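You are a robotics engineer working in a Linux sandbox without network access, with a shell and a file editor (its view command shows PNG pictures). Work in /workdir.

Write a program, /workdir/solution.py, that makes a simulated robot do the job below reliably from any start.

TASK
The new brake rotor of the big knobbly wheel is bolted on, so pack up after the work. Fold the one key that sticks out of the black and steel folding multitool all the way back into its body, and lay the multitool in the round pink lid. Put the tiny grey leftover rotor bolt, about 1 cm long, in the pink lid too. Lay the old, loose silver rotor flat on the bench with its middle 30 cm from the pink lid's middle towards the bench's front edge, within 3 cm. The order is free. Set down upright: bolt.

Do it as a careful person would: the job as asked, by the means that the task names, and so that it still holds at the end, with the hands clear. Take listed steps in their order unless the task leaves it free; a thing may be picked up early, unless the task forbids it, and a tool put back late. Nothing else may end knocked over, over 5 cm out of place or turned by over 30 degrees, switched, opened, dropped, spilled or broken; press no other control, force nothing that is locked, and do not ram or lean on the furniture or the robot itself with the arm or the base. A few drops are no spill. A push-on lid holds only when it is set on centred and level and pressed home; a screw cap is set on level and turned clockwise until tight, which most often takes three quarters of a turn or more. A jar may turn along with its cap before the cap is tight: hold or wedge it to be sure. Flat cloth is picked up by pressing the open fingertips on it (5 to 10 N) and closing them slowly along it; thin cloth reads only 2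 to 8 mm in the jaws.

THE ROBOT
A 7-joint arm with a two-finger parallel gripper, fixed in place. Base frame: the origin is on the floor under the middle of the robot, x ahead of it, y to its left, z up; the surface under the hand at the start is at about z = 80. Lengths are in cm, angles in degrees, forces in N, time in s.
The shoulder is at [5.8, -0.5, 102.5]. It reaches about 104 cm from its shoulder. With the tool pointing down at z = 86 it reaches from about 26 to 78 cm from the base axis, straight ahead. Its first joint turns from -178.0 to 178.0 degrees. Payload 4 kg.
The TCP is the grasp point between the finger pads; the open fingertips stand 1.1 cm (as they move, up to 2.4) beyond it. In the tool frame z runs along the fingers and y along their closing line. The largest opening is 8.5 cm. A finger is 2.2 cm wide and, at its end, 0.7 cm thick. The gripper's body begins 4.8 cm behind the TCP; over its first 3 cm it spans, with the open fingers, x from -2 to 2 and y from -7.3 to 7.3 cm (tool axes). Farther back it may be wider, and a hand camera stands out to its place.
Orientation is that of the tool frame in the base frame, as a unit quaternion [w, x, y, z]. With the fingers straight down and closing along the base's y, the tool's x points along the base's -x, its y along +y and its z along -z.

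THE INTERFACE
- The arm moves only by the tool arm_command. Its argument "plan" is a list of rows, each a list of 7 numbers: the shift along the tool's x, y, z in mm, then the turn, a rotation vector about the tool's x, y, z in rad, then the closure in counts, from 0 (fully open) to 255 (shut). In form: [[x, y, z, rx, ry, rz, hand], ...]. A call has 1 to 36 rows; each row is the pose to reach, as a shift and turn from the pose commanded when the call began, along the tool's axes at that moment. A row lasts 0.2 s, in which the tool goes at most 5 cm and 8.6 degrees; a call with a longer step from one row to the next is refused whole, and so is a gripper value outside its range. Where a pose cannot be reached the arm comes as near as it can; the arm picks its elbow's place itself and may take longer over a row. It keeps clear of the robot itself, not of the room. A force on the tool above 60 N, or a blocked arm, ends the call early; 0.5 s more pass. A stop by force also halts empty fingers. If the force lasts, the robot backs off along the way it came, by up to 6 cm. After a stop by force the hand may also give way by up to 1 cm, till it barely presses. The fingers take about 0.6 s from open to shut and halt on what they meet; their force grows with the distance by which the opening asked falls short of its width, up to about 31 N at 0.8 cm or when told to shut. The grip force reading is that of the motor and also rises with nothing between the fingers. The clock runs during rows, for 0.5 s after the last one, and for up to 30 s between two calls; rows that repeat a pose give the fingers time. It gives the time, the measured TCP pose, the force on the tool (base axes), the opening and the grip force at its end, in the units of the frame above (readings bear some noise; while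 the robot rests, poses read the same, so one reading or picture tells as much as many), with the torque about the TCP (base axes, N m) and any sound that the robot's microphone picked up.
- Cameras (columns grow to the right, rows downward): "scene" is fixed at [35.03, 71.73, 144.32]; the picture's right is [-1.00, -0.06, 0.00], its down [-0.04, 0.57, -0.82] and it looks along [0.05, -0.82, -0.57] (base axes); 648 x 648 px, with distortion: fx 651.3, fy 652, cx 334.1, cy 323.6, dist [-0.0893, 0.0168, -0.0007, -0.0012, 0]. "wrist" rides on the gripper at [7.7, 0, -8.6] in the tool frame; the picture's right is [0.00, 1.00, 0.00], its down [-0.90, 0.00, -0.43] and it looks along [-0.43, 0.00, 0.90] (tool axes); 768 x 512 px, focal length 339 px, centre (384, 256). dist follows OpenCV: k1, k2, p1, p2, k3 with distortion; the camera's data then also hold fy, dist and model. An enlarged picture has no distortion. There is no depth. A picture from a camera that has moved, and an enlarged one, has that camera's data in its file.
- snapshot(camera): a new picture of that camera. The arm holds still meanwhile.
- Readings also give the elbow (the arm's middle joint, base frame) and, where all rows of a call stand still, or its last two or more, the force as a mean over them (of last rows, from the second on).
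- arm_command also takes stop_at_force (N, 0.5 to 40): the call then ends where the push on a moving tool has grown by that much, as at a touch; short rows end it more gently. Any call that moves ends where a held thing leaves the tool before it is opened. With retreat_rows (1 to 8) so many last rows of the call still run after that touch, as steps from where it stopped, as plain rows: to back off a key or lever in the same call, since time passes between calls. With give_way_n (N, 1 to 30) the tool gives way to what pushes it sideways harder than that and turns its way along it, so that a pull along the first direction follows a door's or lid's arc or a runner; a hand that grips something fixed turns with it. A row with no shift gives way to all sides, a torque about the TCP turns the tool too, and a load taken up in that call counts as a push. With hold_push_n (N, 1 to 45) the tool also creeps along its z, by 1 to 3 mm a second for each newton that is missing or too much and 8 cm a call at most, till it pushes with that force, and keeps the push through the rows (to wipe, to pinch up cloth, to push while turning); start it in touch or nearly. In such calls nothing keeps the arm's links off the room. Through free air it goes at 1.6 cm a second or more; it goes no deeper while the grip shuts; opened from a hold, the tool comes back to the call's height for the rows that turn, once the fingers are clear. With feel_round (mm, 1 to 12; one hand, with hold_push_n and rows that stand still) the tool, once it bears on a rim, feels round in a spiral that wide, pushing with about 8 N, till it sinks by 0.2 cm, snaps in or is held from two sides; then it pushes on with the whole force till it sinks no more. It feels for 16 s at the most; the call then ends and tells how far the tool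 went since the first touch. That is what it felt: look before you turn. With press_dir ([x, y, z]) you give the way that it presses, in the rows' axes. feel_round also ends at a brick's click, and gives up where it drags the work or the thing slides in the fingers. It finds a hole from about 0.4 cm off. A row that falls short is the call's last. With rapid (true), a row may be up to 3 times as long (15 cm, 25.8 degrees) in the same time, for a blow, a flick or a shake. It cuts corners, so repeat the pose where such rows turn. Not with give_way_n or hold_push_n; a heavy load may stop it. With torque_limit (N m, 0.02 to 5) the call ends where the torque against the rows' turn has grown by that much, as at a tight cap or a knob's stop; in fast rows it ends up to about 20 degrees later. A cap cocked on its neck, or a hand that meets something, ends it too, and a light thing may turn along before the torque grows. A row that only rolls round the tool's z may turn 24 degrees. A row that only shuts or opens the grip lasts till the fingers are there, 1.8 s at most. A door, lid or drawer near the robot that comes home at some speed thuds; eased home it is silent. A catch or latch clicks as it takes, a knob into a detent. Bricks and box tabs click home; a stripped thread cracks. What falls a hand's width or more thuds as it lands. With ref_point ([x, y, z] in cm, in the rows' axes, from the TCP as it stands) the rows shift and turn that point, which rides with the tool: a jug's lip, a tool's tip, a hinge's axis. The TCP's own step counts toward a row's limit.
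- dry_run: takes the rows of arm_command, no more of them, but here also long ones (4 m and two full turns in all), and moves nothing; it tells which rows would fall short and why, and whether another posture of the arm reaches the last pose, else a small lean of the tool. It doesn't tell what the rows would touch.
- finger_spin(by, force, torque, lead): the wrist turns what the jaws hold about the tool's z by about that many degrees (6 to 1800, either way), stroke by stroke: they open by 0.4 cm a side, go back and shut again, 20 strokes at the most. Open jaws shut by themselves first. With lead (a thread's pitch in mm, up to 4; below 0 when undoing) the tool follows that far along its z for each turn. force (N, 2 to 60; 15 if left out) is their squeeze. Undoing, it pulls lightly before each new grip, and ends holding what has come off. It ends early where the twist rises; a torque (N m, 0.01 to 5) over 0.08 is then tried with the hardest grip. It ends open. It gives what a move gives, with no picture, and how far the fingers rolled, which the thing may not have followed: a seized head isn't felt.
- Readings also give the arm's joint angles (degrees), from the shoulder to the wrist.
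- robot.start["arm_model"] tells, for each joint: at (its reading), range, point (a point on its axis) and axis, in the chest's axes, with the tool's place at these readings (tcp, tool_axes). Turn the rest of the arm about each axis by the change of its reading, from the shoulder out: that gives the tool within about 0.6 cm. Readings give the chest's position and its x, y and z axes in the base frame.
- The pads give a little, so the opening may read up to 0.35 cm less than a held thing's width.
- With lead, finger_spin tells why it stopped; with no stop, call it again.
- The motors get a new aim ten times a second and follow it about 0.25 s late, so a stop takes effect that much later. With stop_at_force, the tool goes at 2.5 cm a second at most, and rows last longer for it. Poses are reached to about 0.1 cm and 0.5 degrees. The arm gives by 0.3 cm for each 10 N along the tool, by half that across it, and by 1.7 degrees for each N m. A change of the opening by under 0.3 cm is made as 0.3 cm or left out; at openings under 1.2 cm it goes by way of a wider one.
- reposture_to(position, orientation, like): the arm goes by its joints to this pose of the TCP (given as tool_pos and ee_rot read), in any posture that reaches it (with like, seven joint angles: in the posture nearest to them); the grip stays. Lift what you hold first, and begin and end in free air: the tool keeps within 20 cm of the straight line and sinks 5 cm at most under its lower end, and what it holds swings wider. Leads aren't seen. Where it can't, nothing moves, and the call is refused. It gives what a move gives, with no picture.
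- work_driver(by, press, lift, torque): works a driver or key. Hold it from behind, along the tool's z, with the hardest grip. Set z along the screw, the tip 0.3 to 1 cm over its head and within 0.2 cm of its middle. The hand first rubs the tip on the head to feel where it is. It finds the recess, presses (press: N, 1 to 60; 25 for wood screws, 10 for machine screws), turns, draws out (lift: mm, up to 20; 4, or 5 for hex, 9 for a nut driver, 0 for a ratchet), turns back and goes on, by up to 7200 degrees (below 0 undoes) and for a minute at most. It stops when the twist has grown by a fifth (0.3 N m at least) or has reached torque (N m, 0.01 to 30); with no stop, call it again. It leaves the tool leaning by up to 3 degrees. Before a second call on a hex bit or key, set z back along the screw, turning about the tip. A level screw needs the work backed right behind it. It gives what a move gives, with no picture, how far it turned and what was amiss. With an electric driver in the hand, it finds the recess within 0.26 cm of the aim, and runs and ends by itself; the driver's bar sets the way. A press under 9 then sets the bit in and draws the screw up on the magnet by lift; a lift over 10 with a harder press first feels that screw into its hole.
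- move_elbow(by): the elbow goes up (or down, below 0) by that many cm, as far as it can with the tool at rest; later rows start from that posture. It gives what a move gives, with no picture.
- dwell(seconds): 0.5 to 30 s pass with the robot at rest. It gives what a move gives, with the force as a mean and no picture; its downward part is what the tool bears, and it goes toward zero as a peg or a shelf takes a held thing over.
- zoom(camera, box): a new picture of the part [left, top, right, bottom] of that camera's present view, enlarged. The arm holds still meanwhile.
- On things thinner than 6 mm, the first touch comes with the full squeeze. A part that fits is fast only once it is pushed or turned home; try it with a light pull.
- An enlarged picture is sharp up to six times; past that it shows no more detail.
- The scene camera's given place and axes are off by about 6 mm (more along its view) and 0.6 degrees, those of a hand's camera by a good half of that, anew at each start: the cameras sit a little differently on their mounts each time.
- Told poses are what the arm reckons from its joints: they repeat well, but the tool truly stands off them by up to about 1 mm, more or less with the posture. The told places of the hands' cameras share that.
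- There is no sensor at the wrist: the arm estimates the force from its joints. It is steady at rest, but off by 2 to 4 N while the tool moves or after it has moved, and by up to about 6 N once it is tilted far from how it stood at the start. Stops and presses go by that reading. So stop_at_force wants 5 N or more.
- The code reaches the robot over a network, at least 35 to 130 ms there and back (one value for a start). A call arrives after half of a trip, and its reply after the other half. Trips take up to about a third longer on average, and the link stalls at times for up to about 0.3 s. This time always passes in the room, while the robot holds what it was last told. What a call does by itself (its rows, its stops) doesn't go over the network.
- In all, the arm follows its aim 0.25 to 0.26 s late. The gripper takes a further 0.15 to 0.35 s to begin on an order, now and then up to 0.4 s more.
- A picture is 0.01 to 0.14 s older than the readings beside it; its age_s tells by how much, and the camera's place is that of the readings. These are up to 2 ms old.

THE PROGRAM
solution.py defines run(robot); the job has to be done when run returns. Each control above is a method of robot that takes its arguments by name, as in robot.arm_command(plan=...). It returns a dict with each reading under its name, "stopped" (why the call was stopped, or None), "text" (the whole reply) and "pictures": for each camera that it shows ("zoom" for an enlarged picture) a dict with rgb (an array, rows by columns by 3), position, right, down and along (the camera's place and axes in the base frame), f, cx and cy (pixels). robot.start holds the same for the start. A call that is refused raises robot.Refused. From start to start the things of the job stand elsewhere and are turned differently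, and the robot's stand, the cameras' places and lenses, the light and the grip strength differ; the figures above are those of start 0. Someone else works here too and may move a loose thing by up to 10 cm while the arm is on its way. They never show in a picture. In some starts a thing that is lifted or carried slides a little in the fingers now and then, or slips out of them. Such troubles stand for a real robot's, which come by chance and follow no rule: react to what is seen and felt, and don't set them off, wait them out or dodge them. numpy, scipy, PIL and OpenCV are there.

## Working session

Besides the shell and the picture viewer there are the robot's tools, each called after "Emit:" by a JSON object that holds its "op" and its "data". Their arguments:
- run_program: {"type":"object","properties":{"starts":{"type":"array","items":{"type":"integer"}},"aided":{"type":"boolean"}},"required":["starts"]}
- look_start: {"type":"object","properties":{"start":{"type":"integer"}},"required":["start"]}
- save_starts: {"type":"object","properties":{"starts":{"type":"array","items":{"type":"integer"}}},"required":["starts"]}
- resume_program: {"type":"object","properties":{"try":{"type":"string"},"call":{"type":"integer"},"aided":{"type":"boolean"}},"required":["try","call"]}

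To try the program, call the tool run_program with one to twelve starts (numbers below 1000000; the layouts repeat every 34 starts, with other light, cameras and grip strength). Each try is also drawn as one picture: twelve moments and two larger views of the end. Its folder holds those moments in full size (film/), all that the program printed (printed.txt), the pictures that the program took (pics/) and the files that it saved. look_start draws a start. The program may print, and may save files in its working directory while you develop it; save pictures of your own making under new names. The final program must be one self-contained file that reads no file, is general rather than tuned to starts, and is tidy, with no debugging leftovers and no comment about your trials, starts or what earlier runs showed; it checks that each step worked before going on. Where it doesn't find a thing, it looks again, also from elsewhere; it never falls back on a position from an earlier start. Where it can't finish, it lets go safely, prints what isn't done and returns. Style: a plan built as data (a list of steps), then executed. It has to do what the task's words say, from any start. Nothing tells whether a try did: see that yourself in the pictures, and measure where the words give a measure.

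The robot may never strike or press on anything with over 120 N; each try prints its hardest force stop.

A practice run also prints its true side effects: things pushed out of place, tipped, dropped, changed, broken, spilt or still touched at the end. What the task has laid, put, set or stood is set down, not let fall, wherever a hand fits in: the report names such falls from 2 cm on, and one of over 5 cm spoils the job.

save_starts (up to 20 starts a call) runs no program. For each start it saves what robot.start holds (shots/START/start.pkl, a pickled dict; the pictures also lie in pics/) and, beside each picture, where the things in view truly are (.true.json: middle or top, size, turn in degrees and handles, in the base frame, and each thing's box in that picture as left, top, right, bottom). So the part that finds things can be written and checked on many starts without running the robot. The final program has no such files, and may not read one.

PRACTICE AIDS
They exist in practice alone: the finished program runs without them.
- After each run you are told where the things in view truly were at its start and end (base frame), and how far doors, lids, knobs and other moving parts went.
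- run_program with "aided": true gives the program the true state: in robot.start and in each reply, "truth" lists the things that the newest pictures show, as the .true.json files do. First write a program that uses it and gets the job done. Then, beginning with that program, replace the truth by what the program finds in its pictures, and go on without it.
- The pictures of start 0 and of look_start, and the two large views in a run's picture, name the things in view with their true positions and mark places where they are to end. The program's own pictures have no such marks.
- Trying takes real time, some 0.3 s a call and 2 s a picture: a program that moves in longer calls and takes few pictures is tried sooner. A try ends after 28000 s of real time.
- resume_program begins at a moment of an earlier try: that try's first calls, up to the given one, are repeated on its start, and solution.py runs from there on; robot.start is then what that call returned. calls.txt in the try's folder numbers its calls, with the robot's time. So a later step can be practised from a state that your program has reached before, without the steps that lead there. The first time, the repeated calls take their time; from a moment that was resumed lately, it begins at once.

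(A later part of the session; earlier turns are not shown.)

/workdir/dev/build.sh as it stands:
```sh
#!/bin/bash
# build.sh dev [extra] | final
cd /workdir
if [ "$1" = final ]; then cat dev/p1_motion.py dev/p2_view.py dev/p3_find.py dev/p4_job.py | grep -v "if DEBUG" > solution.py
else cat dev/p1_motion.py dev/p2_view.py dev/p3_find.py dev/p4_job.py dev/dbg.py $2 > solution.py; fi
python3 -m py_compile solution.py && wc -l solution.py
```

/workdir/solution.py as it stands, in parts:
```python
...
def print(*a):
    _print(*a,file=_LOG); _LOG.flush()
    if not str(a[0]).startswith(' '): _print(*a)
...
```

Emit:
{"op": "run_program", "data": {"starts": [37410,5150,8422,60], "aided": true}}

```text
start 37410: the program ran to its end; ended at 1362 s after 430 calls; force stops 0; side effects: none; picture: runs/038_start37410/film.png
truly, at the start (base frame, cm): star key middle [39.1, 43.3, 81.4], turned to 152.0 degrees (shut 0.0, open 180.0); folding multitool middle [43.2, 41.4, 80.7], turned 144.0 degrees; pink lid top [73.8, 34.5, 80.2], turned -45.0 degrees; spare bolt middle [56.5, 21.9, 80.5], turned 116.0 degrees; slotted brake rotor middle [30.2, 61.0, 80.1], turned -49.0 degrees; front bench boards top [28.3, 35.4, 80.0], turned -45.0 degrees; thinnest hex key middle [44.2, 39.0, 80.7], turned to -0.0 degrees (shut 0.0, open 180.0); five millimetre key middle [44.1, 40.4, 80.7], turned to -0.0 degrees (shut 0.0, open 180.0); four millimetre key middle [44.9, 41.1, 80.7], turned to -0.0 degrees (shut 0.0, open 180.0); cross-head key middle [41.9, 42.6, 80.7], turned to -0.0 degrees (shut 0.0, open 180.0); three millimetre key middle [42.4, 43.6, 80.7], turned to -0.0 degrees (shut 0.0, open 180.0); pink tub lid middle [73.8, 34.5, 80.6], turned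 -45.0 degrees
truly, at the end (base frame, cm): star key middle [71.9, 36.1, 80.9], turned to 0.5 degrees (shut 0.0, open 180.0); folding multitool middle [73.3, 37.3, 80.9], turned -166.0 degrees; pink lid top [73.8, 34.5, 80.2], turned -45.0 degrees; spare bolt middle [74.6, 31.0, 80.7], turned 118.0 degrees; slotted brake rotor middle [30.4, 60.9, 80.1], turned 102.0 degrees; front bench boards top [28.3, 35.4, 80.0], turned -45.0 degrees; mountain bike wheel middle [61.0, 68.1, 116.5], turned -43.0 degrees
truly, parts that move: star key turns from 0 (shut) to 180 (open) degrees: 152 at the start, 0.5 to 152.1 on the way, 0.5 at the end; thinnest hex key turns from 0 (shut) to 180 (open) degrees: -0 at the start, -0 to -0 on the way, -0 at the end; five millimetre key turns from 0 (shut) to 180 (open) degrees: -0 at the start, -0 to -0 on the way, -0 at the end; four millimetre key turns from 0 (shut) to 180 (open) degrees: -0 at the start, -0 to -0 on the way, -0 at the end; cross-head key turns from 0 (shut) to 180 (open) degrees: -0 at the start, -0 to -0 on the way, -0 at the end; three millimetre key turns from 0 (shut) to 180 (open) degrees: -0 at the start, -0 to -0 on the way, -0 at the end; pliers handle turns from 0 (shut) to 32 (open) degrees: 0 at the start, 0 to 0 on the way, 0 at the end; inner race turns from 0 (shut) to 360 (open) degrees: 0 at the start, 0 to 0 on the way, 0 at the end
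X ('back', 5) ['ok', 'ok', 'ok', 'ok', 'ok', 'ok']
X ('back', 8) ['ok', 'ok', 'ok', 'ok', 'ok', 'ok']
X ('fwd', 5) ['ok', 'ok', [33.5, 0.3], 'ok', [10.0, 0.2], [29.7, 0.1]]
X ('fwd', 8) ['ok', 'ok', 'ok', 'ok', 'ok', 'ok']

start 5150: the program ran to its end; ended at 1258 s after 391 calls; force stops 0; side effects: none; picture: runs/038_start5150/film.png
truly, at the start (base frame, cm): star key middle [30.9, 22.6, 81.4], turned to 152.0 degrees (shut 0.0, open 180.0); folding multitool middle [32.7, 26.7, 80.7], turned -124.0 degrees; pink lid top [73.8, 34.5, 80.2], turned -45.0 degrees; spare bolt middle [58.1, 1.6, 80.5], turned 60.0 degrees; slotted brake rotor middle [31.8, 60.1, 80.1], turned -45.0 degrees; front bench boards top [28.3, 35.4, 80.0], turned -45.0 degrees; four millimetre key middle [32.9, 28.4, 80.7], turned to -0.0 degrees (shut 0.0, open 180.0); three millimetre key middle [30.5, 25.8, 80.7], turned to -0.0 degrees (shut 0.0, open 180.0); five millimetre key middle [33.7, 27.6, 80.7], turned to -0.0 degrees (shut 0.0, open 180.0); cross-head key middle [31.5, 25.4, 80.7], turned to -0.0 degrees (shut 0.0, open 180.0); thinnest hex key middle [35.1, 27.7, 80.7], turned to -0.0 degrees (shut 0.0, open 180.0)
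truly, at the end (base frame, cm): star key middle [71.9, 35.9, 80.9], turned to -0.0 degrees (shut 0.0, open 180.0); folding multitool middle [73.3, 37.1, 80.9], turned -166.0 degrees; pink lid top [73.7, 34.5, 80.2], turned -45.0 degrees; spare bolt middle [74.5, 31.1, 80.7], turned 83.0 degrees; slotted brake rotor middle [31.8, 59.8, 80.1], turned -28.0 degrees; front bench boards top [28.3, 35.4, 80.0], turned -45.0 degrees; wavy brake rotor middle [59.1, 66.0, 117.3], turned -43.0 degrees; rotor bolt middle [60.8, 64.6, 117.1], turned -43.0 degrees; rotor bolt middle [60.4, 65.6, 119.0], turned -43.0 degrees; mountain bike wheel middle [61.0, 68.1, 116.5], turned -43.0 degrees; mountain bike axle middle [62.1, 69.2, 116.0], turned to -0.0 degrees (shut 0.0, open 360.0); wheel cassette middle [64.9, 72.3, 114.9], turned to 0.0 degrees (shut 0.0, open 360.0)
truly, parts that move: star key turns from 0 (shut) to 180 (open) degrees: 152 at the start, -0 to 152.1 on the way, -0 at the end; four millimetre key turns from 0 (shut) to 180 (open) degrees: -0 at the start, -0 to -0 on the way, -0 at the end; three millimetre key turns from 0 (shut) to 180 (open) degrees: -0 at the start, -0 to -0 on the way, -0 at the end; five millimetre key turns from 0 (shut) to 180 (open) degrees: -0 at the start, -0 to -0 on the way, -0 at the end; cross-head key turns from 0 (shut) to 180 (open) degrees: -0 at the start, -0 to -0 on the way, -0 at the end; thinnest hex key turns from 0 (shut) to 180 (open) degrees: -0 at the start, -0 to -0 on the way, -0 at the end; mountain bike axle turns from 0 (shut) to 360 (open) degrees: -0 at the start, -0 to -0 on the way, -0 at the end; pliers handle turns from 0 (shut) to 32 (open) degrees: 0 at the start, 0 to 0 on the way, 0 at the end
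X ('back', 5) ['ok', 'ok', 'ok', 'ok', 'ok', 'ok']
X ('back', 8) ['ok', 'ok', 'ok', 'ok', 'ok', 'ok']
X ('fwd', 5) ['ok', 'ok', 'ok', 'ok', 'ok', 'ok']
X ('fwd', 8) ['ok', [10.1, 0.3], 'ok', 'ok', 'ok', 'ok']

start 8422: the program ran to its end; ended at 1192 s after 364 calls; force stops 0; side effects: none; picture: runs/038_start8422/film.png
truly, at the start (base frame, cm): star key middle [32.9, 26.9, 81.4], turned to 152.0 degrees (shut 0.0, open 180.0); folding multitool middle [28.8, 24.9, 80.7], turned 16.0 degrees; pink lid top [70.3, 38.0, 80.2], turned -45.0 degrees; spare bolt middle [58.1, 8.3, 80.5], turned 30.0 degrees; slotted brake rotor middle [28.3, 63.6, 80.1], turned -45.0 degrees; front bench boards top [24.7, 38.9, 80.0], turned -45.0 degrees; thinnest hex key middle [26.4, 25.6, 80.7], turned to -0.0 degrees (shut 0.0, open 180.0); five millimetre key middle [27.6, 24.8, 80.7], turned to -0.0 degrees (shut 0.0, open 180.0); cross-head key middle [30.6, 25.1, 80.7], turned to -0.0 degrees (shut 0.0, open 180.0); four millimetre key middle [27.6, 23.7, 80.7], turned to -0.0 degrees (shut 0.0, open 180.0); three millimetre key middle [31.1, 24.1, 80.7], turned to -0.0 degrees (shut 0.0, open 180.0)
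truly, at the end (base frame, cm): star key middle [68.3, 39.1, 80.9], turned to -0.0 degrees (shut 0.0, open 180.0); folding multitool middle [69.6, 40.3, 80.9], turned -162.0 degrees; pink lid top [70.2, 38.0, 80.2], turned -45.0 degrees; spare bolt middle [71.3, 34.5, 80.7], turned 49.0 degrees; slotted brake rotor middle [28.3, 63.4, 80.1], turned -40.0 degrees; front bench boards top [24.7, 38.9, 80.0], turned -45.0 degrees; mountain bike wheel middle [57.5, 71.6, 116.5], turned -43.0 degrees
truly, parts that move: star key turns from 0 (shut) to 180 (open) degrees: 152 at the start, -0 to 152 on the way, -0 at the end; thinnest hex key turns from 0 (shut) to 180 (open) degrees: -0 at the start, -0 to -0 on the way, -0 at the end; five millimetre key turns from 0 (shut) to 180 (open) degrees: -0 at the start, -0 to -0 on the way, -0 at the end; cross-head key turns from 0 (shut) to 180 (open) degrees: -0 at the start, -0 to -0 on the way, -0 at the end; four millimetre key turns from 0 (shut) to 180 (open) degrees: -0 at the start, -0 to -0 on the way, -0 at the end; three millimetre key turns from 0 (shut) to 180 (open) degrees: -0 at the start, -0 to -0 on the way, -0 at the end; pliers handle turns from 0 (shut) to 32 (open) degrees: 0 at the start, 0 to 0 on the way, 0 at the end
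X ('back', 5) ['ok', 'ok', 'ok', 'ok', 'ok', 'ok']
X ('back', 8) ['ok', 'ok', 'ok', 'ok', 'ok', 'ok']
X ('fwd', 5) ['ok', 'ok', 'ok', 'ok', 'ok', 'ok']
X ('fwd', 8) ['ok', 'ok', 'ok', 'ok', 'ok', 'ok']

start 60: the program ran to its end; ended at 1291 s after 383 calls; force stops 0; side effects: none; picture: runs/038_start60/film.png
truly, at the start (base frame, cm): star key middle [42.9, 27.5, 81.4], turned to 152.0 degrees (shut 0.0, open 180.0); folding multitool middle [47.4, 28.2, 80.7], turned 178.0 degrees; pink lid top [77.3, 38.1, 80.2], turned -45.0 degrees; spare bolt middle [60.0, 31.8, 80.5], turned 117.0 degrees; slotted brake rotor middle [36.5, 63.2, 80.1], turned -142.0 degrees; front bench boards top [31.8, 38.9, 80.0], turned -45.0 degrees; cross-head key middle [45.6, 28.5, 80.7], turned to -0.0 degrees (shut 0.0, open 180.0); thinnest hex key middle [49.5, 26.7, 80.7], turned to -0.0 degrees (shut 0.0, open 180.0); five millimetre key middle [48.6, 27.9, 80.7], turned to -0.0 degrees (shut 0.0, open 180.0); three millimetre key middle [45.5, 29.6, 80.7], turned to -0.0 degrees (shut 0.0, open 180.0); four millimetre key middle [48.9, 28.9, 80.7], turned to -0.0 degrees (shut 0.0, open 180.0)
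truly, at the end (base frame, cm): star key middle [75.3, 39.4, 80.9], turned to -0.0 degrees (shut 0.0, open 180.0); folding multitool middle [76.7, 40.6, 80.9], turned -165.0 degrees; pink lid top [77.2, 38.0, 80.2], turned -45.0 degrees; spare bolt middle [78.1, 34.6, 80.7], turned 113.0 degrees; slotted brake rotor middle [36.9, 62.5, 80.1], turned -145.0 degrees; front bench boards top [31.8, 38.9, 80.0], turned -45.0 degrees; mountain bike wheel middle [64.6, 71.6, 116.5], turned -43.0 degrees
truly, parts that move: star key turns from 0 (shut) to 180 (open) degrees: 152 at the start, -0 to 152.1 on the way, -0 at the end; cross-head key turns from 0 (shut) to 180 (open) degrees: -0 at the start, -0 to -0 on the way, -0 at the end; thinnest hex key turns from 0 (shut) to 180 (open) degrees: -0 at the start, -0 to -0 on the way, -0 at the end; five millimetre key turns from 0 (shut) to 180 (open) degrees: -0 at the start, -0 to -0 on the way, -0 at the end; three millimetre key turns from 0 (shut) to 180 (open) degrees: -0 at the start, -0 to -0 on the way, -0 at the end; four millimetre key turns from 0 (shut) to 180 (open) degrees: -0 at the start, -0 to -0 on the way, -0 at the end; pliers handle turns from 0 (shut) to 32 (open) degrees: 0 at the start, 0 to 0 on the way, 0 at the end; spanner jaw slides from 0 (shut) to 26 (open) mm: 12 at the start, 12 to 12 on the way, 12 at the end
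X ('back', 5) ['ok', 'ok', 'ok', 'ok', 'ok', 'ok']
X ('back', 8) ['ok', 'ok', 'ok', 'ok', 'ok', 'ok']
X ('fwd', 5) ['ok', 'ok', 'ok', 'ok', 'ok', 'ok']
X ('fwd', 8) ['ok', 'ok', 'ok', 'ok', 'ok', 'ok']
```

```bash
cd /workdir; dev/build.sh final; cmp solution.py dev/final_v1.py && echo same; python3 -c "print([s%34 for s in [61221,64622,68023,71425,74826,78227,81628,85029,88430,91831,95232,98633]])"
```

```text
967 solution.py
same
[21, 22, 23, 25, 26, 27, 28, 29, 30, 31, 32, 33]
```

Emit:
{"op": "run_program", "data": {"starts": [61221,64622,68023,71425,74826,78227,81628,85029,88430,91831,95232,98633]}}

```text
start 61221: the program ran to its end; ended at 262 s after 150 calls; force stops 0; side effects: none; picture: runs/039_start61221/film.png
truly, at the start (base frame, cm): star key middle [36.9, -33.9, 81.4], turned to 152.0 degrees (shut 0.0, open 180.0); folding multitool middle [35.3, -29.7, 80.7], turned -80.0 degrees; pink lid top [71.6, -27.8, 80.2], turned -90.0 degrees; spare bolt middle [46.3, -38.3, 80.5], turned 124.0 degrees; slotted brake rotor middle [59.4, 20.4, 80.1], turned -175.0 degrees; front bench boards top [40.0, 5.0, 80.0], turned -90.0 degrees; thinnest hex key middle [36.3, -27.3, 80.7], turned to -0.0 degrees (shut 0.0, open 180.0); five millimetre key middle [35.3, -28.4, 80.7], turned to -0.0 degrees (shut 0.0, open 180.0); four millimetre key middle [34.2, -28.3, 80.7], turned to -0.0 degrees (shut 0.0, open 180.0); wavy brake rotor middle [83.4, 4.9, 117.3], turned -88.0 degrees; cross-head key middle [35.3, -31.5, 80.7], turned to -0.0 degrees (shut 0.0, open 180.0); three millimetre key middle [34.3, -31.8, 80.7], turned to -0.0 degrees (shut 0.0, open 180.0); mountain bike wheel middle [86.3, 4.9, 116.5], turned -88.0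 degrees; pink tub lid middle [71.6, -27.8, 80.6], turned -90.0 degrees
truly, at the end (base frame, cm): star key middle [71.4, -25.6, 80.9], turned to -0.0 degrees (shut 0.0, open 180.0); folding multitool middle [73.2, -26.0, 80.9], turned 143.0 degrees; pink lid top [71.5, -27.8, 80.2], turned -90.0 degrees; spare bolt middle [69.3, -30.7, 80.7], turned 140.0 degrees; slotted brake rotor middle [41.5, -27.7, 80.1], turned -175.0 degrees; front bench boards top [40.0, 5.0, 80.0], turned -90.0 degrees; cross-head key middle [71.9, -24.7, 80.9], turned to -0.0 degrees (shut 0.0, open 180.0); pink tub lid middle [71.5, -27.8, 80.6], turned -90.0 degrees; three millimetre key middle [72.5, -23.7, 80.9], turned to -0.0 degrees (shut 0.0, open 180.0)
truly, parts that move: star key turns from 0 (shut) to 180 (open) degrees: 152 at the start, -0 to 152.1 on the way, -0 at the end; thinnest hex key turns from 0 (shut) to 180 (open) degrees: -0 at the start, -0 to -0 on the way, -0 at the end; five millimetre key turns from 0 (shut) to 180 (open) degrees: -0 at the start, -0 to -0 on the way, -0 at the end; four millimetre key turns from 0 (shut) to 180 (open) degrees: -0 at the start, -0 to -0 on the way, -0 at the end; cross-head key turns from 0 (shut) to 180 (open) degrees: -0 at the start, -0 to -0 on the way, -0 at the end; three millimetre key turns from 0 (shut) to 180 (open) degrees: -0 at the start, -0 to -0 on the way, -0 at the end; wheel cassette turns from 0 (shut) to 360 (open) degrees: 0 at the start, 0 to 0 on the way, 0 at the end; pliers handle turns from 0 (shut) to 32 (open) degrees: 0 at the start, 0 to 0 on the way, 0 at the end
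All done.

start 64622: the program ran to its end; ended at 359 s after 198 calls; force stops 0; side effects: none; picture: runs/039_start64622/film.png
truly, at the start (base frame, cm): star key middle [26.9, 24.6, 81.4], turned to 152.0 degrees (shut 0.0, open 180.0); folding multitool middle [26.2, 20.2, 80.7], turned 70.0 degrees; pink lid top [70.3, 38.1, 80.2], turned -45.0 degrees; spare bolt middle [40.4, 14.2, 80.5], turned -92.0 degrees; slotted brake rotor middle [28.3, 63.7, 80.1], turned -45.0 degrees; front bench boards top [24.7, 38.9, 80.0], turned -45.0 degrees; three millimetre key middle [28.1, 21.5, 80.7], turned to -0.0 degrees (shut 0.0, open 180.0); cross-head key middle [27.1, 21.7, 80.7], turned to -0.0 degrees (shut 0.0, open 180.0); four millimetre key middle [26.5, 18.4, 80.7], turned to -0.0 degrees (shut 0.0, open 180.0); five millimetre key middle [25.5, 19.1, 80.7], turned to -0.0 degrees (shut 0.0, open 180.0); thinnest hex key middle [24.2, 18.6, 80.7], turned to -0.0 degrees (shut 0.0, open 180.0)
truly, at the end (base frame, cm): star key middle [68.3, 39.3, 80.9], turned to -0.0 degrees (shut 0.0, open 180.0); folding multitool middle [69.6, 40.5, 80.9], turned -162.0 degrees; pink lid top [70.2, 38.0, 80.2], turned -45.0 degrees; spare bolt middle [71.4, 34.5, 80.7], turned 79.0 degrees; slotted brake rotor middle [49.0, 16.7, 80.1], turned -41.0 degrees; front bench boards top [24.7, 38.9, 80.0], turned -45.0 degrees; cross-head key middle [67.8, 40.2, 80.9], turned to -0.0 degrees (shut 0.0, open 180.0); three millimetre key middle [67.3, 41.2, 80.9], turned to -0.0 degrees (shut 0.0, open 180.0)
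truly, parts that move: star key turns from 0 (shut) to 180 (open) degrees: 152 at the start, -0 to 152 on the way, -0 at the end; three millimetre key turns from 0 (shut) to 180 (open) degrees: -0 at the start, -0 to -0 on the way, -0 at the end; cross-head key turns from 0 (shut) to 180 (open) degrees: -0 at the start, -0 to -0 on the way, -0 at the end; four millimetre key turns from 0 (shut) to 180 (open) degrees: -0 at the start, -0 to -0 on the way, -0 at the end; five millimetre key turns from 0 (shut) to 180 (open) degrees: -0 at the start, -0 to -0 on the way, -0 at the end; thinnest hex key turns from 0 (shut) to 180 (open) degrees: -0 at the start, -0 to -0 on the way, -0 at the end; pliers handle turns from 0 (shut) to 32 (open) degrees: 0 at the start, 0 to 0 on the way, 0 at the end
Working on 'the bolt stands in the lid': the fingers missed it and read 0.0 cm.
All done.

start 68023: the program ran to its end; ended at 285 s after 164 calls; force stops 0; side effects: none; picture: runs/039_start68023/film.png
truly, at the start (base frame, cm): star key middle [38.3, -24.6, 81.4], turned to 152.0 degrees (shut 0.0, open 180.0); folding multitool middle [34.8, -21.8, 80.7], turned -50.0 degrees; pink lid top [71.6, -22.8, 80.2], turned -90.0 degrees; spare bolt middle [50.5, -23.1, 80.5], turned 124.0 degrees; slotted brake rotor middle [60.0, 25.0, 80.1], turned -90.0 degrees; front bench boards top [40.0, 10.0, 80.0], turned -90.0 degrees; thinnest hex key middle [34.4, -19.3, 80.7], turned to -0.0 degrees (shut 0.0, open 180.0); five millimetre key middle [34.2, -20.7, 80.7], turned to -0.0 degrees (shut 0.0, open 180.0); cross-head key middle [35.7, -23.3, 80.7], turned to -0.0 degrees (shut 0.0, open 180.0); four millimetre key middle [33.2, -21.2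, 80.7], turned to -0.0 degrees (shut 0.0, open 180.0); three millimetre key middle [35.0, -24.1, 80.7], turned to -0.0 degrees (shut 0.0, open 180.0); pink tub lid middle [71.6, -22.8, 80.6], turned -90.0 degrees
truly, at the end (base frame, cm): star key middle [71.2, -20.6, 80.9], turned to -0.0 degrees (shut 0.0, open 180.0); folding multitool middle [73.0, -20.8, 80.9], turned 148.0 degrees; pink lid top [71.5, -22.8, 80.2], turned -90.0 degrees; spare bolt middle [69.6, -26.0, 80.7], turned 128.0 degrees; slotted brake rotor middle [41.5, -22.6, 80.1], turned -86.0 degrees; front bench boards top [40.0, 10.0, 80.0], turned -90.0 degrees; cross-head key middle [71.6, -19.6, 80.9], turned to -0.0 degrees (shut 0.0, open 180.0); three millimetre key middle [72.1, -18.6, 80.9], turned to -0.0 degrees (shut 0.0, open 180.0); pink tub lid middle [71.5, -22.8, 80.6], turned -90.0 degrees; five millimetre key middle [73.9, -21.7, 80.9], turned to -0.0 degrees (shut 0.0, open 180.0); thinnest hex key middle [74.1, -23.1, 80.9], turned to -0.0 degrees (shut 0.0, open 180.0); four millimetre key middle [74.7, -20.9, 80.9], turned to -0.0 degrees (shut 0.0, open 180.0)
truly, parts that move: star key turns from 0 (shut) to 180 (open) degrees: 152 at the start, -0 to 152.1 on the way, -0 at the end; thinnest hex key turns from 0 (shut) to 180 (open) degrees: -0 at the start, -0 to -0 on the way, -0 at the end; five millimetre key turns from 0 (shut) to 180 (open) degrees: -0 at the start, -0 to -0 on the way, -0 at the end; cross-head key turns from 0 (shut) to 180 (open) degrees: -0 at the start, -0 to -0 on the way, -0 at the end; four millimetre key turns from 0 (shut) to 180 (open) degrees: -0 at the start, -0 to -0 on the way, -0 at the end; three millimetre key turns from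 0 (shut) to 180 (open) degrees: -0 at the start, -0 to -0 on the way, -0 at the end; pliers handle turns from 0 (shut) to 32 (open) degrees: 0 at the start, 0 to 0 on the way, 0 at the end
All done.

start 71425: the program ran to its end; ended at 307 s after 168 calls; force stops 0; side effects: none; picture: runs/039_start71425/film.png
truly, at the start (base frame, cm): star key middle [39.5, 21.3, 81.4], turned to 152.0 degrees (shut 0.0, open 180.0); folding multitool middle [35.5, 23.3, 80.7], turned -37.0 degrees; pink lid top [73.8, 34.5, 80.2], turned -45.0 degrees; spare bolt middle [61.7, 5.1, 80.5], turned -137.0 degrees; slotted brake rotor middle [31.8, 60.1, 80.1], turned -45.0 degrees; front bench boards top [28.3, 35.4, 80.0], turned -45.0 degrees; thinnest hex key middle [34.6, 25.7, 80.7], turned to -0.0 degrees (shut 0.0, open 180.0); five millimetre key middle [34.7, 24.3, 80.7], turned to -0.0 degrees (shut 0.0, open 180.0); four millimetre key middle [33.8, 23.6, 80.7], turned to -0.0 degrees (shut 0.0, open 180.0); cross-head key middle [36.7, 22.1, 80.7], turned to -0.0 degrees (shut 0.0, open 180.0); three millimetre key middle [36.2, 21.1, 80.7], turned to -0.0 degrees (shut 0.0, open 180.0); rotor bolt middle [59.5, 65.0, 115.3], turned -43.0 degrees; wavy brake rotor middle [59.1, 66.0, 117.3], turned -43.0 degrees; rotor bolt middle [60.8, 64.6, 117.1], turned -43.0 degrees
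truly, at the end (base frame, cm): star key middle [71.9, 35.8, 80.9], turned to -0.0 degrees (shut 0.0, open 180.0); folding multitool middle [73.3, 37.0, 80.9], turned -166.0 degrees; pink lid top [73.8, 34.5, 80.2], turned -45.0 degrees; spare bolt middle [74.8, 30.9, 80.7], turned -117.0 degrees; slotted brake rotor middle [52.6, 13.3, 80.1], turned -49.0 degrees; front bench boards top [28.3, 35.4, 80.0], turned -45.0 degrees
truly, parts that move: star key turns from 0 (shut) to 180 (open) degrees: 152 at the start, -0 to 152.2 on the way, -0 at the end; thinnest hex key turns from 0 (shut) to 180 (open) degrees: -0 at the start, -0 to -0 on the way, -0 at the end; five millimetre key turns from 0 (shut) to 180 (open) degrees: -0 at the start, -0 to -0 on the way, -0 at the end; four millimetre key turns from 0 (shut) to 180 (open) degrees: -0 at the start, -0 to -0 on the way, -0 at the end; cross-head key turns from 0 (shut) to 180 (open) degrees: -0 at the start, -0 to -0 on the way, -0 at the end; three millimetre key turns from 0 (shut) to 180 (open) degrees: -0 at the start, -0 to -0 on the way, -0 at the end; mountain bike axle turns from 0 (shut) to 360 (open) degrees: -0 at the start, -0 to -0 on the way, -0 at the end; pliers handle turns from 0 (shut) to 32 (open) degrees: 0 at the start, 0 to 0 on the way, 0 at the end
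All done.

start 74826: the program ran to its end; ended at 272 s after 150 calls; force stops 0; side effects: none; picture: runs/039_start74826/film.png
truly, at the start (base frame, cm): star key middle [42.9, 27.5, 81.4], turned to 152.0 degrees (shut 0.0, open 180.0); folding multitool middle [47.4, 28.2, 80.7], turned 178.0 degrees; pink lid top [77.3, 38.1, 80.2], turned -45.0 degrees; spare bolt middle [60.0, 31.8, 80.5], turned 117.0 degrees; slotted brake rotor middle [36.5, 63.2, 80.1], turned -142.0 degrees; front bench boards top [31.8, 38.9, 80.0], turned -45.0 degrees; three millimetre key middle [45.5, 29.6, 80.7], turned to -0.0 degrees (shut 0.0, open 180.0); cross-head key middle [45.6, 28.5, 80.7], turned to -0.0 degrees (shut 0.0, open 180.0); four millimetre key middle [48.9, 28.9, 80.7], turned to -0.0 degrees (shut 0.0, open 180.0); five millimetre key middle [48.6, 27.9, 80.7], turned to -0.0 degrees (shut 0.0, open 180.0); thinnest hex key middle [49.5, 26.7, 80.7], turned to -0.0 degrees (shut 0.0, open 180.0)
truly, at the end (base frame, cm): star key middle [75.4, 39.5, 80.9], turned to -0.0 degrees (shut 0.0, open 180.0); folding multitool middle [76.8, 40.7, 80.9], turned -165.0 degrees; pink lid top [77.3, 38.0, 80.2], turned -45.0 degrees; spare bolt middle [78.2, 34.6, 80.7], turned 114.0 degrees; slotted brake rotor middle [56.2, 16.9, 80.1], turned -145.0 degrees; front bench boards top [31.8, 38.9, 80.0], turned -45.0 degrees
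truly, parts that move: star key turns from 0 (shut) to 180 (open) degrees: 152 at the start, -0 to 152 on the way, -0 at the end; three millimetre key turns from 0 (shut) to 180 (open) degrees: -0 at the start, -0 to -0 on the way, -0 at the end; cross-head key turns from 0 (shut) to 180 (open) degrees: -0 at the start, -0 to -0 on the way, -0 at the end; four millimetre key turns from 0 (shut) to 180 (open) degrees: -0 at the start, -0 to -0 on the way, -0 at the end; five millimetre key turns from 0 (shut) to 180 (open) degrees: -0 at the start, -0 to -0 on the way, -0 at the end; thinnest hex key turns from 0 (shut) to 180 (open) degrees: -0 at the start, -0 to -0 on the way, -0 at the end; pliers handle turns from 0 (shut) to 32 (open) degrees: 0 at the start, 0 to 0 on the way, 0 at the end; mountain bike axle turns from 0 (shut) to 360 (open) degrees: -0 at the start, -0 to -0 on the way, -0 at the end
All done.

start 78227: the program ran to its end; ended at 357 s after 193 calls; force stops 0; side effects: none; picture: runs/039_start78227/film.png
truly, at the start (base frame, cm): star key middle [56.2, 12.4, 81.4], turned to 152.0 degrees (shut 0.0, open 180.0); folding multitool middle [59.2, 9.1, 80.7], turned 122.0 degrees; pink lid top [80.9, 34.5, 80.2], turned -45.0 degrees; spare bolt middle [51.4, 13.6, 80.5], turned -7.0 degrees; slotted brake rotor middle [38.9, 60.1, 80.1], turned -45.0 degrees; front bench boards top [35.4, 35.4, 80.0], turned -45.0 degrees; thinnest hex key middle [59.2, 6.6, 80.7], turned to -0.0 degrees (shut 0.0, open 180.0); five millimetre key middle [59.6, 7.9, 80.7], turned to -0.0 degrees (shut 0.0, open 180.0); four millimetre key middle [60.7, 8.2, 80.7], turned to -0.0 degrees (shut 0.0, open 180.0); cross-head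 key middle [58.5, 10.8, 80.7], turned to -0.0 degrees (shut 0.0, open 180.0); three millimetre key middle [59.3, 11.5, 80.7], turned to -0.0 degrees (shut 0.0, open 180.0)
truly, at the end (base frame, cm): star key middle [79.0, 35.9, 81.0], turned to 2.8 degrees (shut 0.0, open 180.0); folding multitool middle [80.4, 37.0, 80.9], turned -169.0 degrees; pink lid top [80.8, 34.5, 80.2], turned -45.0 degrees; spare bolt middle [81.6, 30.9, 80.7], turned -2.0 degrees; slotted brake rotor middle [59.8, 13.2, 80.1], turned -3.0 degrees; front bench boards top [35.4, 35.4, 80.0], turned -45.0 degrees
truly, parts that move: star key turns from 0 (shut) to 180 (open) degrees: 152 at the start, 2.8 to 152.1 on the way, 2.8 at the end; thinnest hex key turns from 0 (shut) to 180 (open) degrees: -0 at the start, -0 to -0 on the way, -0 at the end; five millimetre key turns from 0 (shut) to 180 (open) degrees: -0 at the start, -0 to -0 on the way, -0 at the end; four millimetre key turns from 0 (shut) to 180 (open) degrees: -0 at the start, -0 to -0 on the way, -0 at the end; cross-head key turns from 0 (shut) to 180 (open) degrees: -0 at the start, -0 to -0 on the way, -0 at the end; three millimetre key turns from 0 (shut) to 180 (open) degrees: -0 at the start, -0 to -0 on the way, -0 at the end; pliers handle turns from 0 (shut) to 32 (open) degrees: 0 at the start, 0 to 0 on the way, 0 at the end; mountain bike axle turns from 0 (shut) to 360 (open) degrees: -0 at the start, -0 to -0 on the way, -0 at the end
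All done.

start 81628: the program ran to its end; ended at 284 s after 156 calls; force stops 0; side effects: none; picture: runs/039_start81628/film.png
truly, at the start (base frame, cm): star key middle [40.2, -8.4, 81.4], turned to 152.0 degrees (shut 0.0, open 180.0); folding multitool middle [44.5, -7.0, 80.7], turned -173.0 degrees; pink lid top [71.6, -32.8, 80.2], turned -90.0 degrees; spare bolt middle [37.8, -45.9, 80.5], turned -166.0 degrees; slotted brake rotor middle [60.3, 15.8, 80.1], turned 94.0 degrees; front bench boards top [40.0, 0.0, 80.0], turned -90.0 degrees; four millimetre key middle [45.9, -6.0, 80.7], turned to -0.0 degrees (shut 0.0, open 180.0); three millimetre key middle [42.4, -5.9, 80.7], turned to -0.0 degrees (shut 0.0, open 180.0); five millimetre key middle [45.8, -7.1, 80.7], turned to -0.0 degrees (shut 0.0, open 180.0); cross-head key middle [42.7, -7.0, 80.7], turned to -0.0 degrees (shut 0.0, open 180.0); thinnest hex key middle [46.8, -8.1, 80.7], turned to -0.0 degrees (shut 0.0, open 180.0); rotor bolt middle [83.1, -1.2, 115.3], turned -88.0 degrees; wavy brake rotor middle [83.4, -0.2, 117.3], turned -88.0 degrees; rotor bolt middle [83.6, -2.4, 117.1], turned -88.0 degrees; rotor bolt middle [84.1, 0.9, 119.1], turned -88.0 degrees; rotor bolt middle [84.1, -1.3, 119.0], turned -88.0 degrees
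truly, at the end (base frame, cm): star key middle [71.5, -30.4, 80.9], turned to -0.0 degrees (shut 0.0, open 180.0); folding multitool middle [73.3, -30.8, 80.9], turned 141.0 degrees; pink lid top [71.5, -32.8, 80.2], turned -90.0 degrees; spare bolt middle [69.1, -35.4, 80.7], turned -151.0 degrees; slotted brake rotor middle [41.7, -33.2, 80.1], turned 94.0 degrees; front bench boards top [40.0, 0.0, 80.0], turned -90.0 degrees
truly, parts that move: star key turns from 0 (shut) to 180 (open) degrees: 152 at the start, -0 to 152.1 on the way, -0 at the end; four millimetre key turns from 0 (shut) to 180 (open) degrees: -0 at the start, -0 to -0 on the way, -0 at the end; three millimetre key turns from 0 (shut) to 180 (open) degrees: -0 at the start, -0 to -0 on the way, -0 at the end; five millimetre key turns from 0 (shut) to 180 (open) degrees: -0 at the start, -0 to -0 on the way, -0 at the end; cross-head key turns from 0 (shut) to 180 (open) degrees: -0 at the start, -0 to -0 on the way, -0 at the end; thinnest hex key turns from 0 (shut) to 180 (open) degrees: -0 at the start, -0 to -0 on the way, -0 at the end; mountain bike axle turns from 0 (shut) to 360 (open) degrees: -0 at the start, -0 to -0 on the way, -0 at the end; pliers handle turns from 0 (shut) to 32 (open) degrees: 0 at the start, 0 to 0 on the way, 0 at the end
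All done.

start 85029: the program ran to its end; ended at 289 s after 160 calls; force stops 0; side effects: none; picture: runs/039_start85029/film.png
truly, at the start (base frame, cm): star key middle [33.0, 14.6, 81.4], turned to 152.0 degrees (shut 0.0, open 180.0); folding multitool middle [30.3, 18.2, 80.7], turned -64.0 degrees; pink lid top [77.3, 31.0, 80.2], turned -45.0 degrees; spare bolt middle [66.4, 8.4, 80.5], turned -13.0 degrees; slotted brake rotor middle [35.3, 56.6, 80.1], turned -45.0 degrees; front bench boards top [31.8, 31.8, 80.0], turned -45.0 degrees; cross-head key middle [30.9, 16.5, 80.7], turned to -0.0 degrees (shut 0.0, open 180.0); three millimetre key middle [30.0, 15.9, 80.7], turned to -0.0 degrees (shut 0.0, open 180.0); thinnest hex key middle [30.6, 20.7, 80.7], turned to -0.0 degrees (shut 0.0, open 180.0); five millimetre key middle [30.0, 19.4, 80.7], turned to -0.0 degrees (shut 0.0, open 180.0); four millimetre key middle [28.9, 19.2, 80.7], turned to -0.0 degrees (shut 0.0, open 180.0); pink tub lid middle [77.3, 31.0, 80.6], turned -45.0 degrees
truly, at the end (base frame, cm): star key middle [75.5, 32.4, 80.9], turned to -0.0 degrees (shut 0.0, open 180.0); folding multitool middle [77.0, 33.5, 80.9], turned -169.0 degrees; pink lid top [77.3, 30.9, 80.2], turned -45.0 degrees; spare bolt middle [77.9, 27.4, 80.7], turned -1.0 degrees; slotted brake rotor middle [56.1, 9.7, 80.1], turned -41.0 degrees; front bench boards top [31.8, 31.8, 80.0], turned -45.0 degrees
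truly, parts that move: star key turns from 0 (shut) to 180 (open) degrees: 152 at the start, -0 to 152 on the way, -0 at the end; cross-head key turns from 0 (shut) to 180 (open) degrees: -0 at the start, -0 to -0 on the way, -0 at the end; three millimetre key turns from 0 (shut) to 180 (open) degrees: -0 at the start, -0 to -0 on the way, -0 at the end; thinnest hex key turns from 0 (shut) to 180 (open) degrees: -0 at the start, -0 to -0 on the way, -0 at the end; five millimetre key turns from 0 (shut) to 180 (open) degrees: -0 at the start, -0 to -0 on the way, -0 at the end; four millimetre key turns from 0 (shut) to 180 (open) degrees: -0 at the start, -0 to -0 on the way, -0 at the end; mountain bike axle turns from 0 (shut) to 360 (open) degrees: -0 at the start, -0 to -0 on the way, -0 at the end; pliers handle turns from 0 (shut) to 32 (open) degrees: 0 at the start, 0 to 0 on the way, 0 at the end
All done.

start 88430: the program ran to its end; ended at 351 s after 190 calls; force stops 0; side effects: none; picture: runs/039_start88430/film.png
truly, at the start (base frame, cm): star key middle [42.2, 13.5, 81.4], turned to 152.0 degrees (shut 0.0, open 180.0); folding multitool middle [46.2, 15.5, 80.7], turned -164.0 degrees; pink lid top [73.8, 34.5, 80.2], turned -45.0 degrees; spare bolt middle [52.0, 11.1, 80.5], turned 6.0 degrees; slotted brake rotor middle [31.8, 60.1, 80.1], turned -45.0 degrees; front bench boards top [28.3, 35.4, 80.0], turned -45.0 degrees; cross-head key middle [44.4, 15.3, 80.7], turned to -0.0 degrees (shut 0.0, open 180.0); thinnest hex key middle [48.6, 14.8, 80.7], turned to -0.0 degrees (shut 0.0, open 180.0); five millimetre key middle [47.5, 15.6, 80.7], turned to -0.0 degrees (shut 0.0, open 180.0); three millimetre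 key middle [43.9, 16.3, 80.7], turned to -0.0 degrees (shut 0.0, open 180.0); four millimetre key middle [47.4, 16.7, 80.7], turned to -0.0 degrees (shut 0.0, open 180.0)
truly, at the end (base frame, cm): star key middle [71.9, 35.8, 80.9], turned to -0.0 degrees (shut 0.0, open 180.0); folding multitool middle [73.2, 37.0, 80.9], turned -166.0 degrees; pink lid top [73.8, 34.5, 80.2], turned -45.0 degrees; spare bolt middle [74.6, 31.0, 80.7], turned 26.0 degrees; slotted brake rotor middle [52.9, 13.4, 80.1], turned -40.0 degrees; front bench boards top [28.3, 35.4, 80.0], turned -45.0 degrees
truly, parts that move: star key turns from 0 (shut) to 180 (open) degrees: 152 at the start, -0 to 152.1 on the way, -0 at the end; cross-head key turns from 0 (shut) to 180 (open) degrees: -0 at the start, -0 to -0 on the way, -0 at the end; thinnest hex key turns from 0 (shut) to 180 (open) degrees: -0 at the start, -0 to -0 on the way, -0 at the end; five millimetre key turns from 0 (shut) to 180 (open) degrees: -0 at the start, -0 to -0 on the way, -0 at the end; three millimetre key turns from 0 (shut) to 180 (open) degrees: -0 at the start, -0 to -0 on the way, -0 at the end; four millimetre key turns from 0 (shut) to 180 (open) degrees: -0 at the start, -0 to -0 on the way, -0 at the end; mountain bike axle turns from 0 (shut) to 360 (open) degrees: -0 at the start, -0 to -0 on the way, -0 at the end; pliers handle turns from 0 (shut) to 32 (open) degrees: 0 at the start, 0 to 0 on the way, 0 at the end
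Working on 'the multitool lies in the lid': it slipped out of the fingers.
Working on 'the bolt stands in the lid': the fingers missed it and read 0.0 cm.
All done.

start 91831: the program ran to its end; ended at 286 s after 153 calls; force stops 0; side effects: none; picture: runs/039_start91831/film.png
truly, at the start (base frame, cm): star key middle [28.5, 15.2, 81.4], turned to 152.0 degrees (shut 0.0, open 180.0); folding multitool middle [28.7, 19.7, 80.7], turned -103.0 degrees; pink lid top [73.8, 34.5, 80.2], turned -45.0 degrees; spare bolt middle [51.7, 1.9, 80.5], turned 109.0 degrees; slotted brake rotor middle [31.8, 60.1, 80.1], turned -45.0 degrees; front bench boards top [28.3, 35.4, 80.0], turned -45.0 degrees; four millimetre key middle [28.3, 21.4, 80.7], turned to -0.0 degrees (shut 0.0, open 180.0); five millimetre key middle [29.3, 20.8, 80.7], turned to -0.0 degrees (shut 0.0, open 180.0); thinnest hex key middle [30.5, 21.5, 80.7], turned to -0.0 degrees (shut 0.0, open 180.0); three millimetre key middle [26.9, 18.1, 80.7], turned to -0.0 degrees (shut 0.0, open 180.0); cross-head key middle [28.0, 18.0, 80.7], turned to -0.0 degrees (shut 0.0, open 180.0)
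truly, at the end (base frame, cm): star key middle [72.0, 35.8, 80.9], turned to -0.0 degrees (shut 0.0, open 180.0); folding multitool middle [73.4, 36.9, 80.9], turned -166.0 degrees; pink lid top [73.7, 34.5, 80.2], turned -45.0 degrees; spare bolt middle [74.7, 30.9, 80.7], turned 130.0 degrees; slotted brake rotor middle [52.5, 13.4, 80.1], turned -41.0 degrees; front bench boards top [28.3, 35.4, 80.0], turned -45.0 degrees
truly, parts that move: star key turns from 0 (shut) to 180 (open) degrees: 152 at the start, 0 to 152 on the way, -0 at the end; four millimetre key turns from 0 (shut) to 180 (open) degrees: -0 at the start, -0 to -0 on the way, -0 at the end; five millimetre key turns from 0 (shut) to 180 (open) degrees: -0 at the start, -0 to -0 on the way, -0 at the end; thinnest hex key turns from 0 (shut) to 180 (open) degrees: -0 at the start, -0 to -0 on the way, -0 at the end; three millimetre key turns from 0 (shut) to 180 (open) degrees: -0 at the start, -0 to -0 on the way, -0 at the end; cross-head key turns from 0 (shut) to 180 (open) degrees: -0 at the start, -0 to -0 on the way, -0 at the end; mountain bike axle turns from 0 (shut) to 360 (open) degrees: -0 at the start, -0 to -0 on the way, -0 at the end; pliers handle turns from 0 (shut) to 32 (open) degrees: 0 at the start, 0 to 0 on the way, 0 at the end
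All done.

start 95232: the program ran to its end; ended at 313 s after 183 calls; force stops 0; side effects: none; picture: runs/039_start95232/film.png
truly, at the start (base frame, cm): star key middle [34.1, 24.3, 81.4], turned to 152.0 degrees (shut 0.0, open 180.0); folding multitool middle [30.0, 22.5, 80.7], turned 13.0 degrees; pink lid top [73.8, 34.5, 80.2], turned -45.0 degrees; spare bolt middle [59.6, 13.7, 80.5], turned 133.0 degrees; slotted brake rotor middle [31.8, 60.1, 80.1], turned -45.0 degrees; front bench boards top [28.3, 35.4, 80.0], turned -45.0 degrees; three millimetre key middle [32.1, 21.6, 80.7], turned to -0.0 degrees (shut 0.0, open 180.0); cross-head key middle [31.7, 22.6, 80.7], turned to -0.0 degrees (shut 0.0, open 180.0); four millimetre key middle [28.6, 21.4, 80.7], turned to -0.0 degrees (shut 0.0, open 180.0); five millimetre key middle [28.7, 22.5, 80.7], turned to -0.0 degrees (shut 0.0, open 180.0); pink rag middle [85.9, 5.5, 81.4], its own corners [[75.5, 16.2, 80.3], [91.5, -3.0, 80.3], [94.7, -6.0, 80.6], [89.3, 18.2, 80.5]], 38% lying open; pink tub lid middle [73.8, 34.5, 80.6], turned -45.0 degrees
truly, at the end (base frame, cm): star key middle [71.6, 35.9, 80.9], turned to -0.0 degrees (shut 0.0, open 180.0); folding multitool middle [73.0, 37.1, 80.9], turned -166.0 degrees; pink lid top [73.7, 34.5, 80.2], turned -45.0 degrees; spare bolt middle [74.5, 31.2, 80.7], turned 143.0 degrees; slotted brake rotor middle [52.7, 13.4, 80.1], turned -41.0 degrees; front bench boards top [28.3, 35.4, 80.0], turned -45.0 degrees
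truly, parts that move: star key turns from 0 (shut) to 180 (open) degrees: 152 at the start, -0 to 152.1 on the way, -0 at the end; three millimetre key turns from 0 (shut) to 180 (open) degrees: -0 at the start, -0 to -0 on the way, -0 at the end; cross-head key turns from 0 (shut) to 180 (open) degrees: -0 at the start, -0 to -0 on the way, -0 at the end; four millimetre key turns from 0 (shut) to 180 (open) degrees: -0 at the start, -0 to -0 on the way, -0 at the end; five millimetre key turns from 0 (shut) to 180 (open) degrees: -0 at the start, -0 to -0 on the way, -0 at the end; thinnest hex key turns from 0 (shut) to 180 (open) degrees: -0 at the start, -0 to -0 on the way, -0 at the end; pliers handle turns from 0 (shut) to 32 (open) degrees: 0 at the start, 0 to 0 on the way, 0 at the end; inner race turns from 0 (shut) to 360 (open) degrees: 0 at the start, 0 to 0 on the way, 0 at the end
Working on 'the multitool lies in the lid': it slipped out of the fingers.
All done.

start 98633: the program ran to its end; ended at 311 s after 186 calls; force stops 0; side effects: none; picture: runs/039_start98633/film.png
truly, at the start (base frame, cm): star key middle [35.5, 21.2, 81.4], turned to 152.0 degrees (shut 0.0, open 180.0); folding multitool middle [31.0, 21.7, 80.7], turned -17.0 degrees; pink lid top [73.8, 34.5, 80.2], turned -45.0 degrees; spare bolt middle [45.6, 16.6, 80.5], turned 3.0 degrees; slotted brake rotor middle [30.3, 60.6, 80.1], turned -39.0 degrees; front bench boards top [28.3, 35.4, 80.0], turned -45.0 degrees; three millimetre key middle [32.5, 19.9, 80.7], turned to -0.0 degrees (shut 0.0, open 180.0); cross-head key middle [32.6, 21.0, 80.7], turned to -0.0 degrees (shut 0.0, open 180.0)
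truly, at the end (base frame, cm): star key middle [71.8, 35.8, 80.9], turned to 0.1 degrees (shut 0.0, open 180.0); folding multitool middle [73.2, 36.9, 80.9], turned -166.0 degrees; pink lid top [73.7, 34.5, 80.2], turned -45.0 degrees; spare bolt middle [74.5, 30.9, 80.7], turned 4.0 degrees; slotted brake rotor middle [52.3, 13.1, 80.1], turned -39.0 degrees; front bench boards top [28.3, 35.4, 80.0], turned -45.0 degrees
truly, parts that move: star key turns from 0 (shut) to 180 (open) degrees: 152 at the start, 0.1 to 152.1 on the way, 0.1 at the end; three millimetre key turns from 0 (shut) to 180 (open) degrees: -0 at the start, -0 to -0 on the way, -0 at the end; cross-head key turns from 0 (shut) to 180 (open) degrees: -0 at the start, -0 to -0 on the way, -0 at the end; five millimetre key turns from 0 (shut) to 180 (open) degrees: -0 at the start, -0 to -0 on the way, -0 at the end; four millimetre key turns from 0 (shut) to 180 (open) degrees: -0 at the start, -0 to -0 on the way, -0 at the end; thinnest hex key turns from 0 (shut) to 180 (open) degrees: -0 at the start, -0 to -0 on the way, -0 at the end; pliers handle turns from 0 (shut) to 32 (open) degrees: 0 at the start, 0 to 0 on the way, 0 at the end
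All done.
```

```bash
cd /workdir; for d in runs/035_start72 runs/035_start62 runs/035_start71; do echo == $d; awk '/> press_key/{f=1} f&&/inspect/{print; f=0} f' $d/dbg.txt | sed 's/ j\[[^]]*\]//' | cut -c1-140 | grep -v "^   [a-z]" | head -34 | grep -v "rows[0-9]*  p.*op8"; done; grep -h -A9 "> press_key" runs/03[45]*/dbg.txt | grep "^  touch" | awk '{print $2}' | sort -n | paste -sd' '
```

```text
== runs/035_start72
  > press_key #60
      #62 t109 arm rows2  p[48.26, 28.46, 90.45] F[-1.6, 0.5, 0.7] op0.00 gf20 
      #63 t111 arm rows7 12 p[48.27, 28.29, 87.82] F[-1.0, 0.4, 0.2] op0.00 gf21 
      #64 t112 arm rows1  p[48.37, 28.37, 87.97] F[-1.1, 0.3, 0.1] op0.00 gf21 
      #65 t113 arm rows1  p[48.26, 28.31, 87.83] F[-0.7, -0.4, 1.1] op0.00 gf20 
      #66 t114 arm rows1  p[48.36, 28.21, 87.85] F[-0.3, 0.0, 1.6] op0.00 gf20 
      #67 t118 arm rows16 20 p[49.79, 29.08, 83.96] F[-0.3, 1.0, 2.3] op0.00 gf18 
      #68 t123 arm rows23 9 p[49.78, 29.09, 83.61] F[-1.5, -0.2, 2.8] op0.00 gf20 stopped in row 21: the force on the tool changed b
      #69 t126 arm rows16 9 p[49.77, 29.08, 83.57] F[-0.6, -0.8, 2.7] op0.00 gf20 stopped in row 14: the force on the tool changed b
  touch 0.27
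      #70 t128 arm rows5  p[49.69, 29.07, 89.51] F[-1.1, 2.2, -1.1] op0.00 gf20 
      #71 t129 arm rows2  p[51.98, 30.58, 92.95] F[-2.3, -0.8, 0.2] op0.00 gf20 
  inspect #73 multitool ([48.06, 29.28, 80.0], 201, False, 0) err [ 0.16 -0.02] lat -0.08 tilt 0 dyaw -0.1 key 2.6
  > press_key #75
      #77 t136 arm rows2  p[48.01, 28.31, 90.33] F[0.2, 0.4, -0.7] op0.00 gf22 
      #78 t138 arm rows7 12 p[47.95, 28.41, 87.72] F[-1.2, 0.0, 0.5] op0.00 gf22 
      #79 t142 arm rows16 20 p[49.21, 29.08, 84.07] F[-2.6, -0.5, -0.1] op0.00 gf22 
      #80 t148 arm rows25 9 p[49.25, 29.18, 83.39] F[-0.8, -0.8, 2.0] op0.00 gf22 stopped in row 25: the force on the tool changed b
      #81 t150 arm rows11 9 p[49.23, 29.1, 83.32] F[-0.5, 0.1, 9.1] op0.00 gf22 
      #82 t151 arm rows1  p[49.2, 29.06, 83.36] F[0.2, 0.7, 2.8] op0.00 gf22 
  touch 0.06
      #83 t153 arm rows5  p[49.29, 29.01, 89.28] F[-0.9, 0.7, -0.4] op0.00 gf22 
      #84 t154 arm rows2  p[51.46, 30.5, 92.96] F[-0.2, 0.6, -1.1] op0.00 gf23 
  inspect #86 multitool ([48.04, 29.22, 80.0], 201, False, 0) err [0.14 0.02] lat -0.03 tilt 0 dyaw 0.0 key 0.2
== runs/035_start62
  > press_key #63
      #65 t116 arm rows2  p[52.84, -8.2, 90.53] F[-0.6, -1.3, 1.8] op0.00 gf33 
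      #66 t118 arm rows7 12 p[52.72, -8.12, 87.98] F[-1.1, -1.3, 1.2] op0.00 gf33 
      #67 t119 arm rows1  p[52.75, -8.15, 87.93] F[-0.8, -1.1, 0.8] op0.00 gf33 
      #68 t123 arm rows16 20 p[54.39, -8.82, 83.95] F[0.9, -0.1, 1.9] op0.00 gf33 
      #69 t128 arm rows22 9 p[54.5, -8.64, 83.34] F[0.2, 1.1, 9.4] op0.00 gf33 
      #70 t129 arm rows1  p[54.5, -8.63, 83.36] F[0.9, -0.3, 1.2] op0.00 gf33 
  touch 0.06
      #71 t130 arm rows5  p[54.51, -8.61, 89.37] F[-1.4, 0.1, -0.9] op0.00 gf33 
      #72 t131 arm rows2  p[57.13, -9.19, 92.99] F[-1.0, 1.4, 0.1] op0.00 gf33 
  inspect #74 multitool ([53.61, -7.58, 80.0], 152, False, 0) err [0.11 0.12] lat 0.15 tilt 0 dyaw -0.7 key 0.6
== runs/035_start71
  > press_key #60
      #62 t101 arm rows2  p[40.55, 40.66, 90.22] F[-1.7, -1.2, -1.1] op0.00 gf34 
      #63 t103 arm rows7 12 p[40.47, 40.65, 87.8] F[-0.5, -0.8, 0.3] op0.00 gf34 
      #64 t107 arm rows16 20 p[41.6, 41.69, 84.03] F[-0.1, -0.9, 1.1] op0.00 gf34 
      #65 t112 arm rows24 9 p[41.58, 41.7, 83.29] F[0.6, -0.2, 1.5] op0.00 gf34 stopped in row 24: the force on the tool changed b
      #66 t115 arm rows10 9 p[41.49, 41.69, 83.31] F[0.0, -0.2, 1.6] op0.00 gf34 stopped in row 10: the force on the tool changed b
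  touch 0.01
      #67 t117 arm rows5  p[41.52, 41.69, 89.23] F[-0.8, -0.5, -1.0] op0.00 gf34 
      #68 t118 arm rows2  p[43.26, 43.66, 93.08] F[-0.8, -0.1, -1.0] op0.00 gf34 
  inspect #70 multitool ([40.18, 41.63, 80.0], 217, False, 0) err [-0.02 -0.17] lat -0.12 tilt 0 dyaw 0.3 key -0.0
-0.04 -0.04 -0.03 -0.01 -0.00 -0.00 0.01 0.01 0.01 0.01 0.02 0.02 0.02 0.03 0.04 0.04 0.05 0.06 0.06
```

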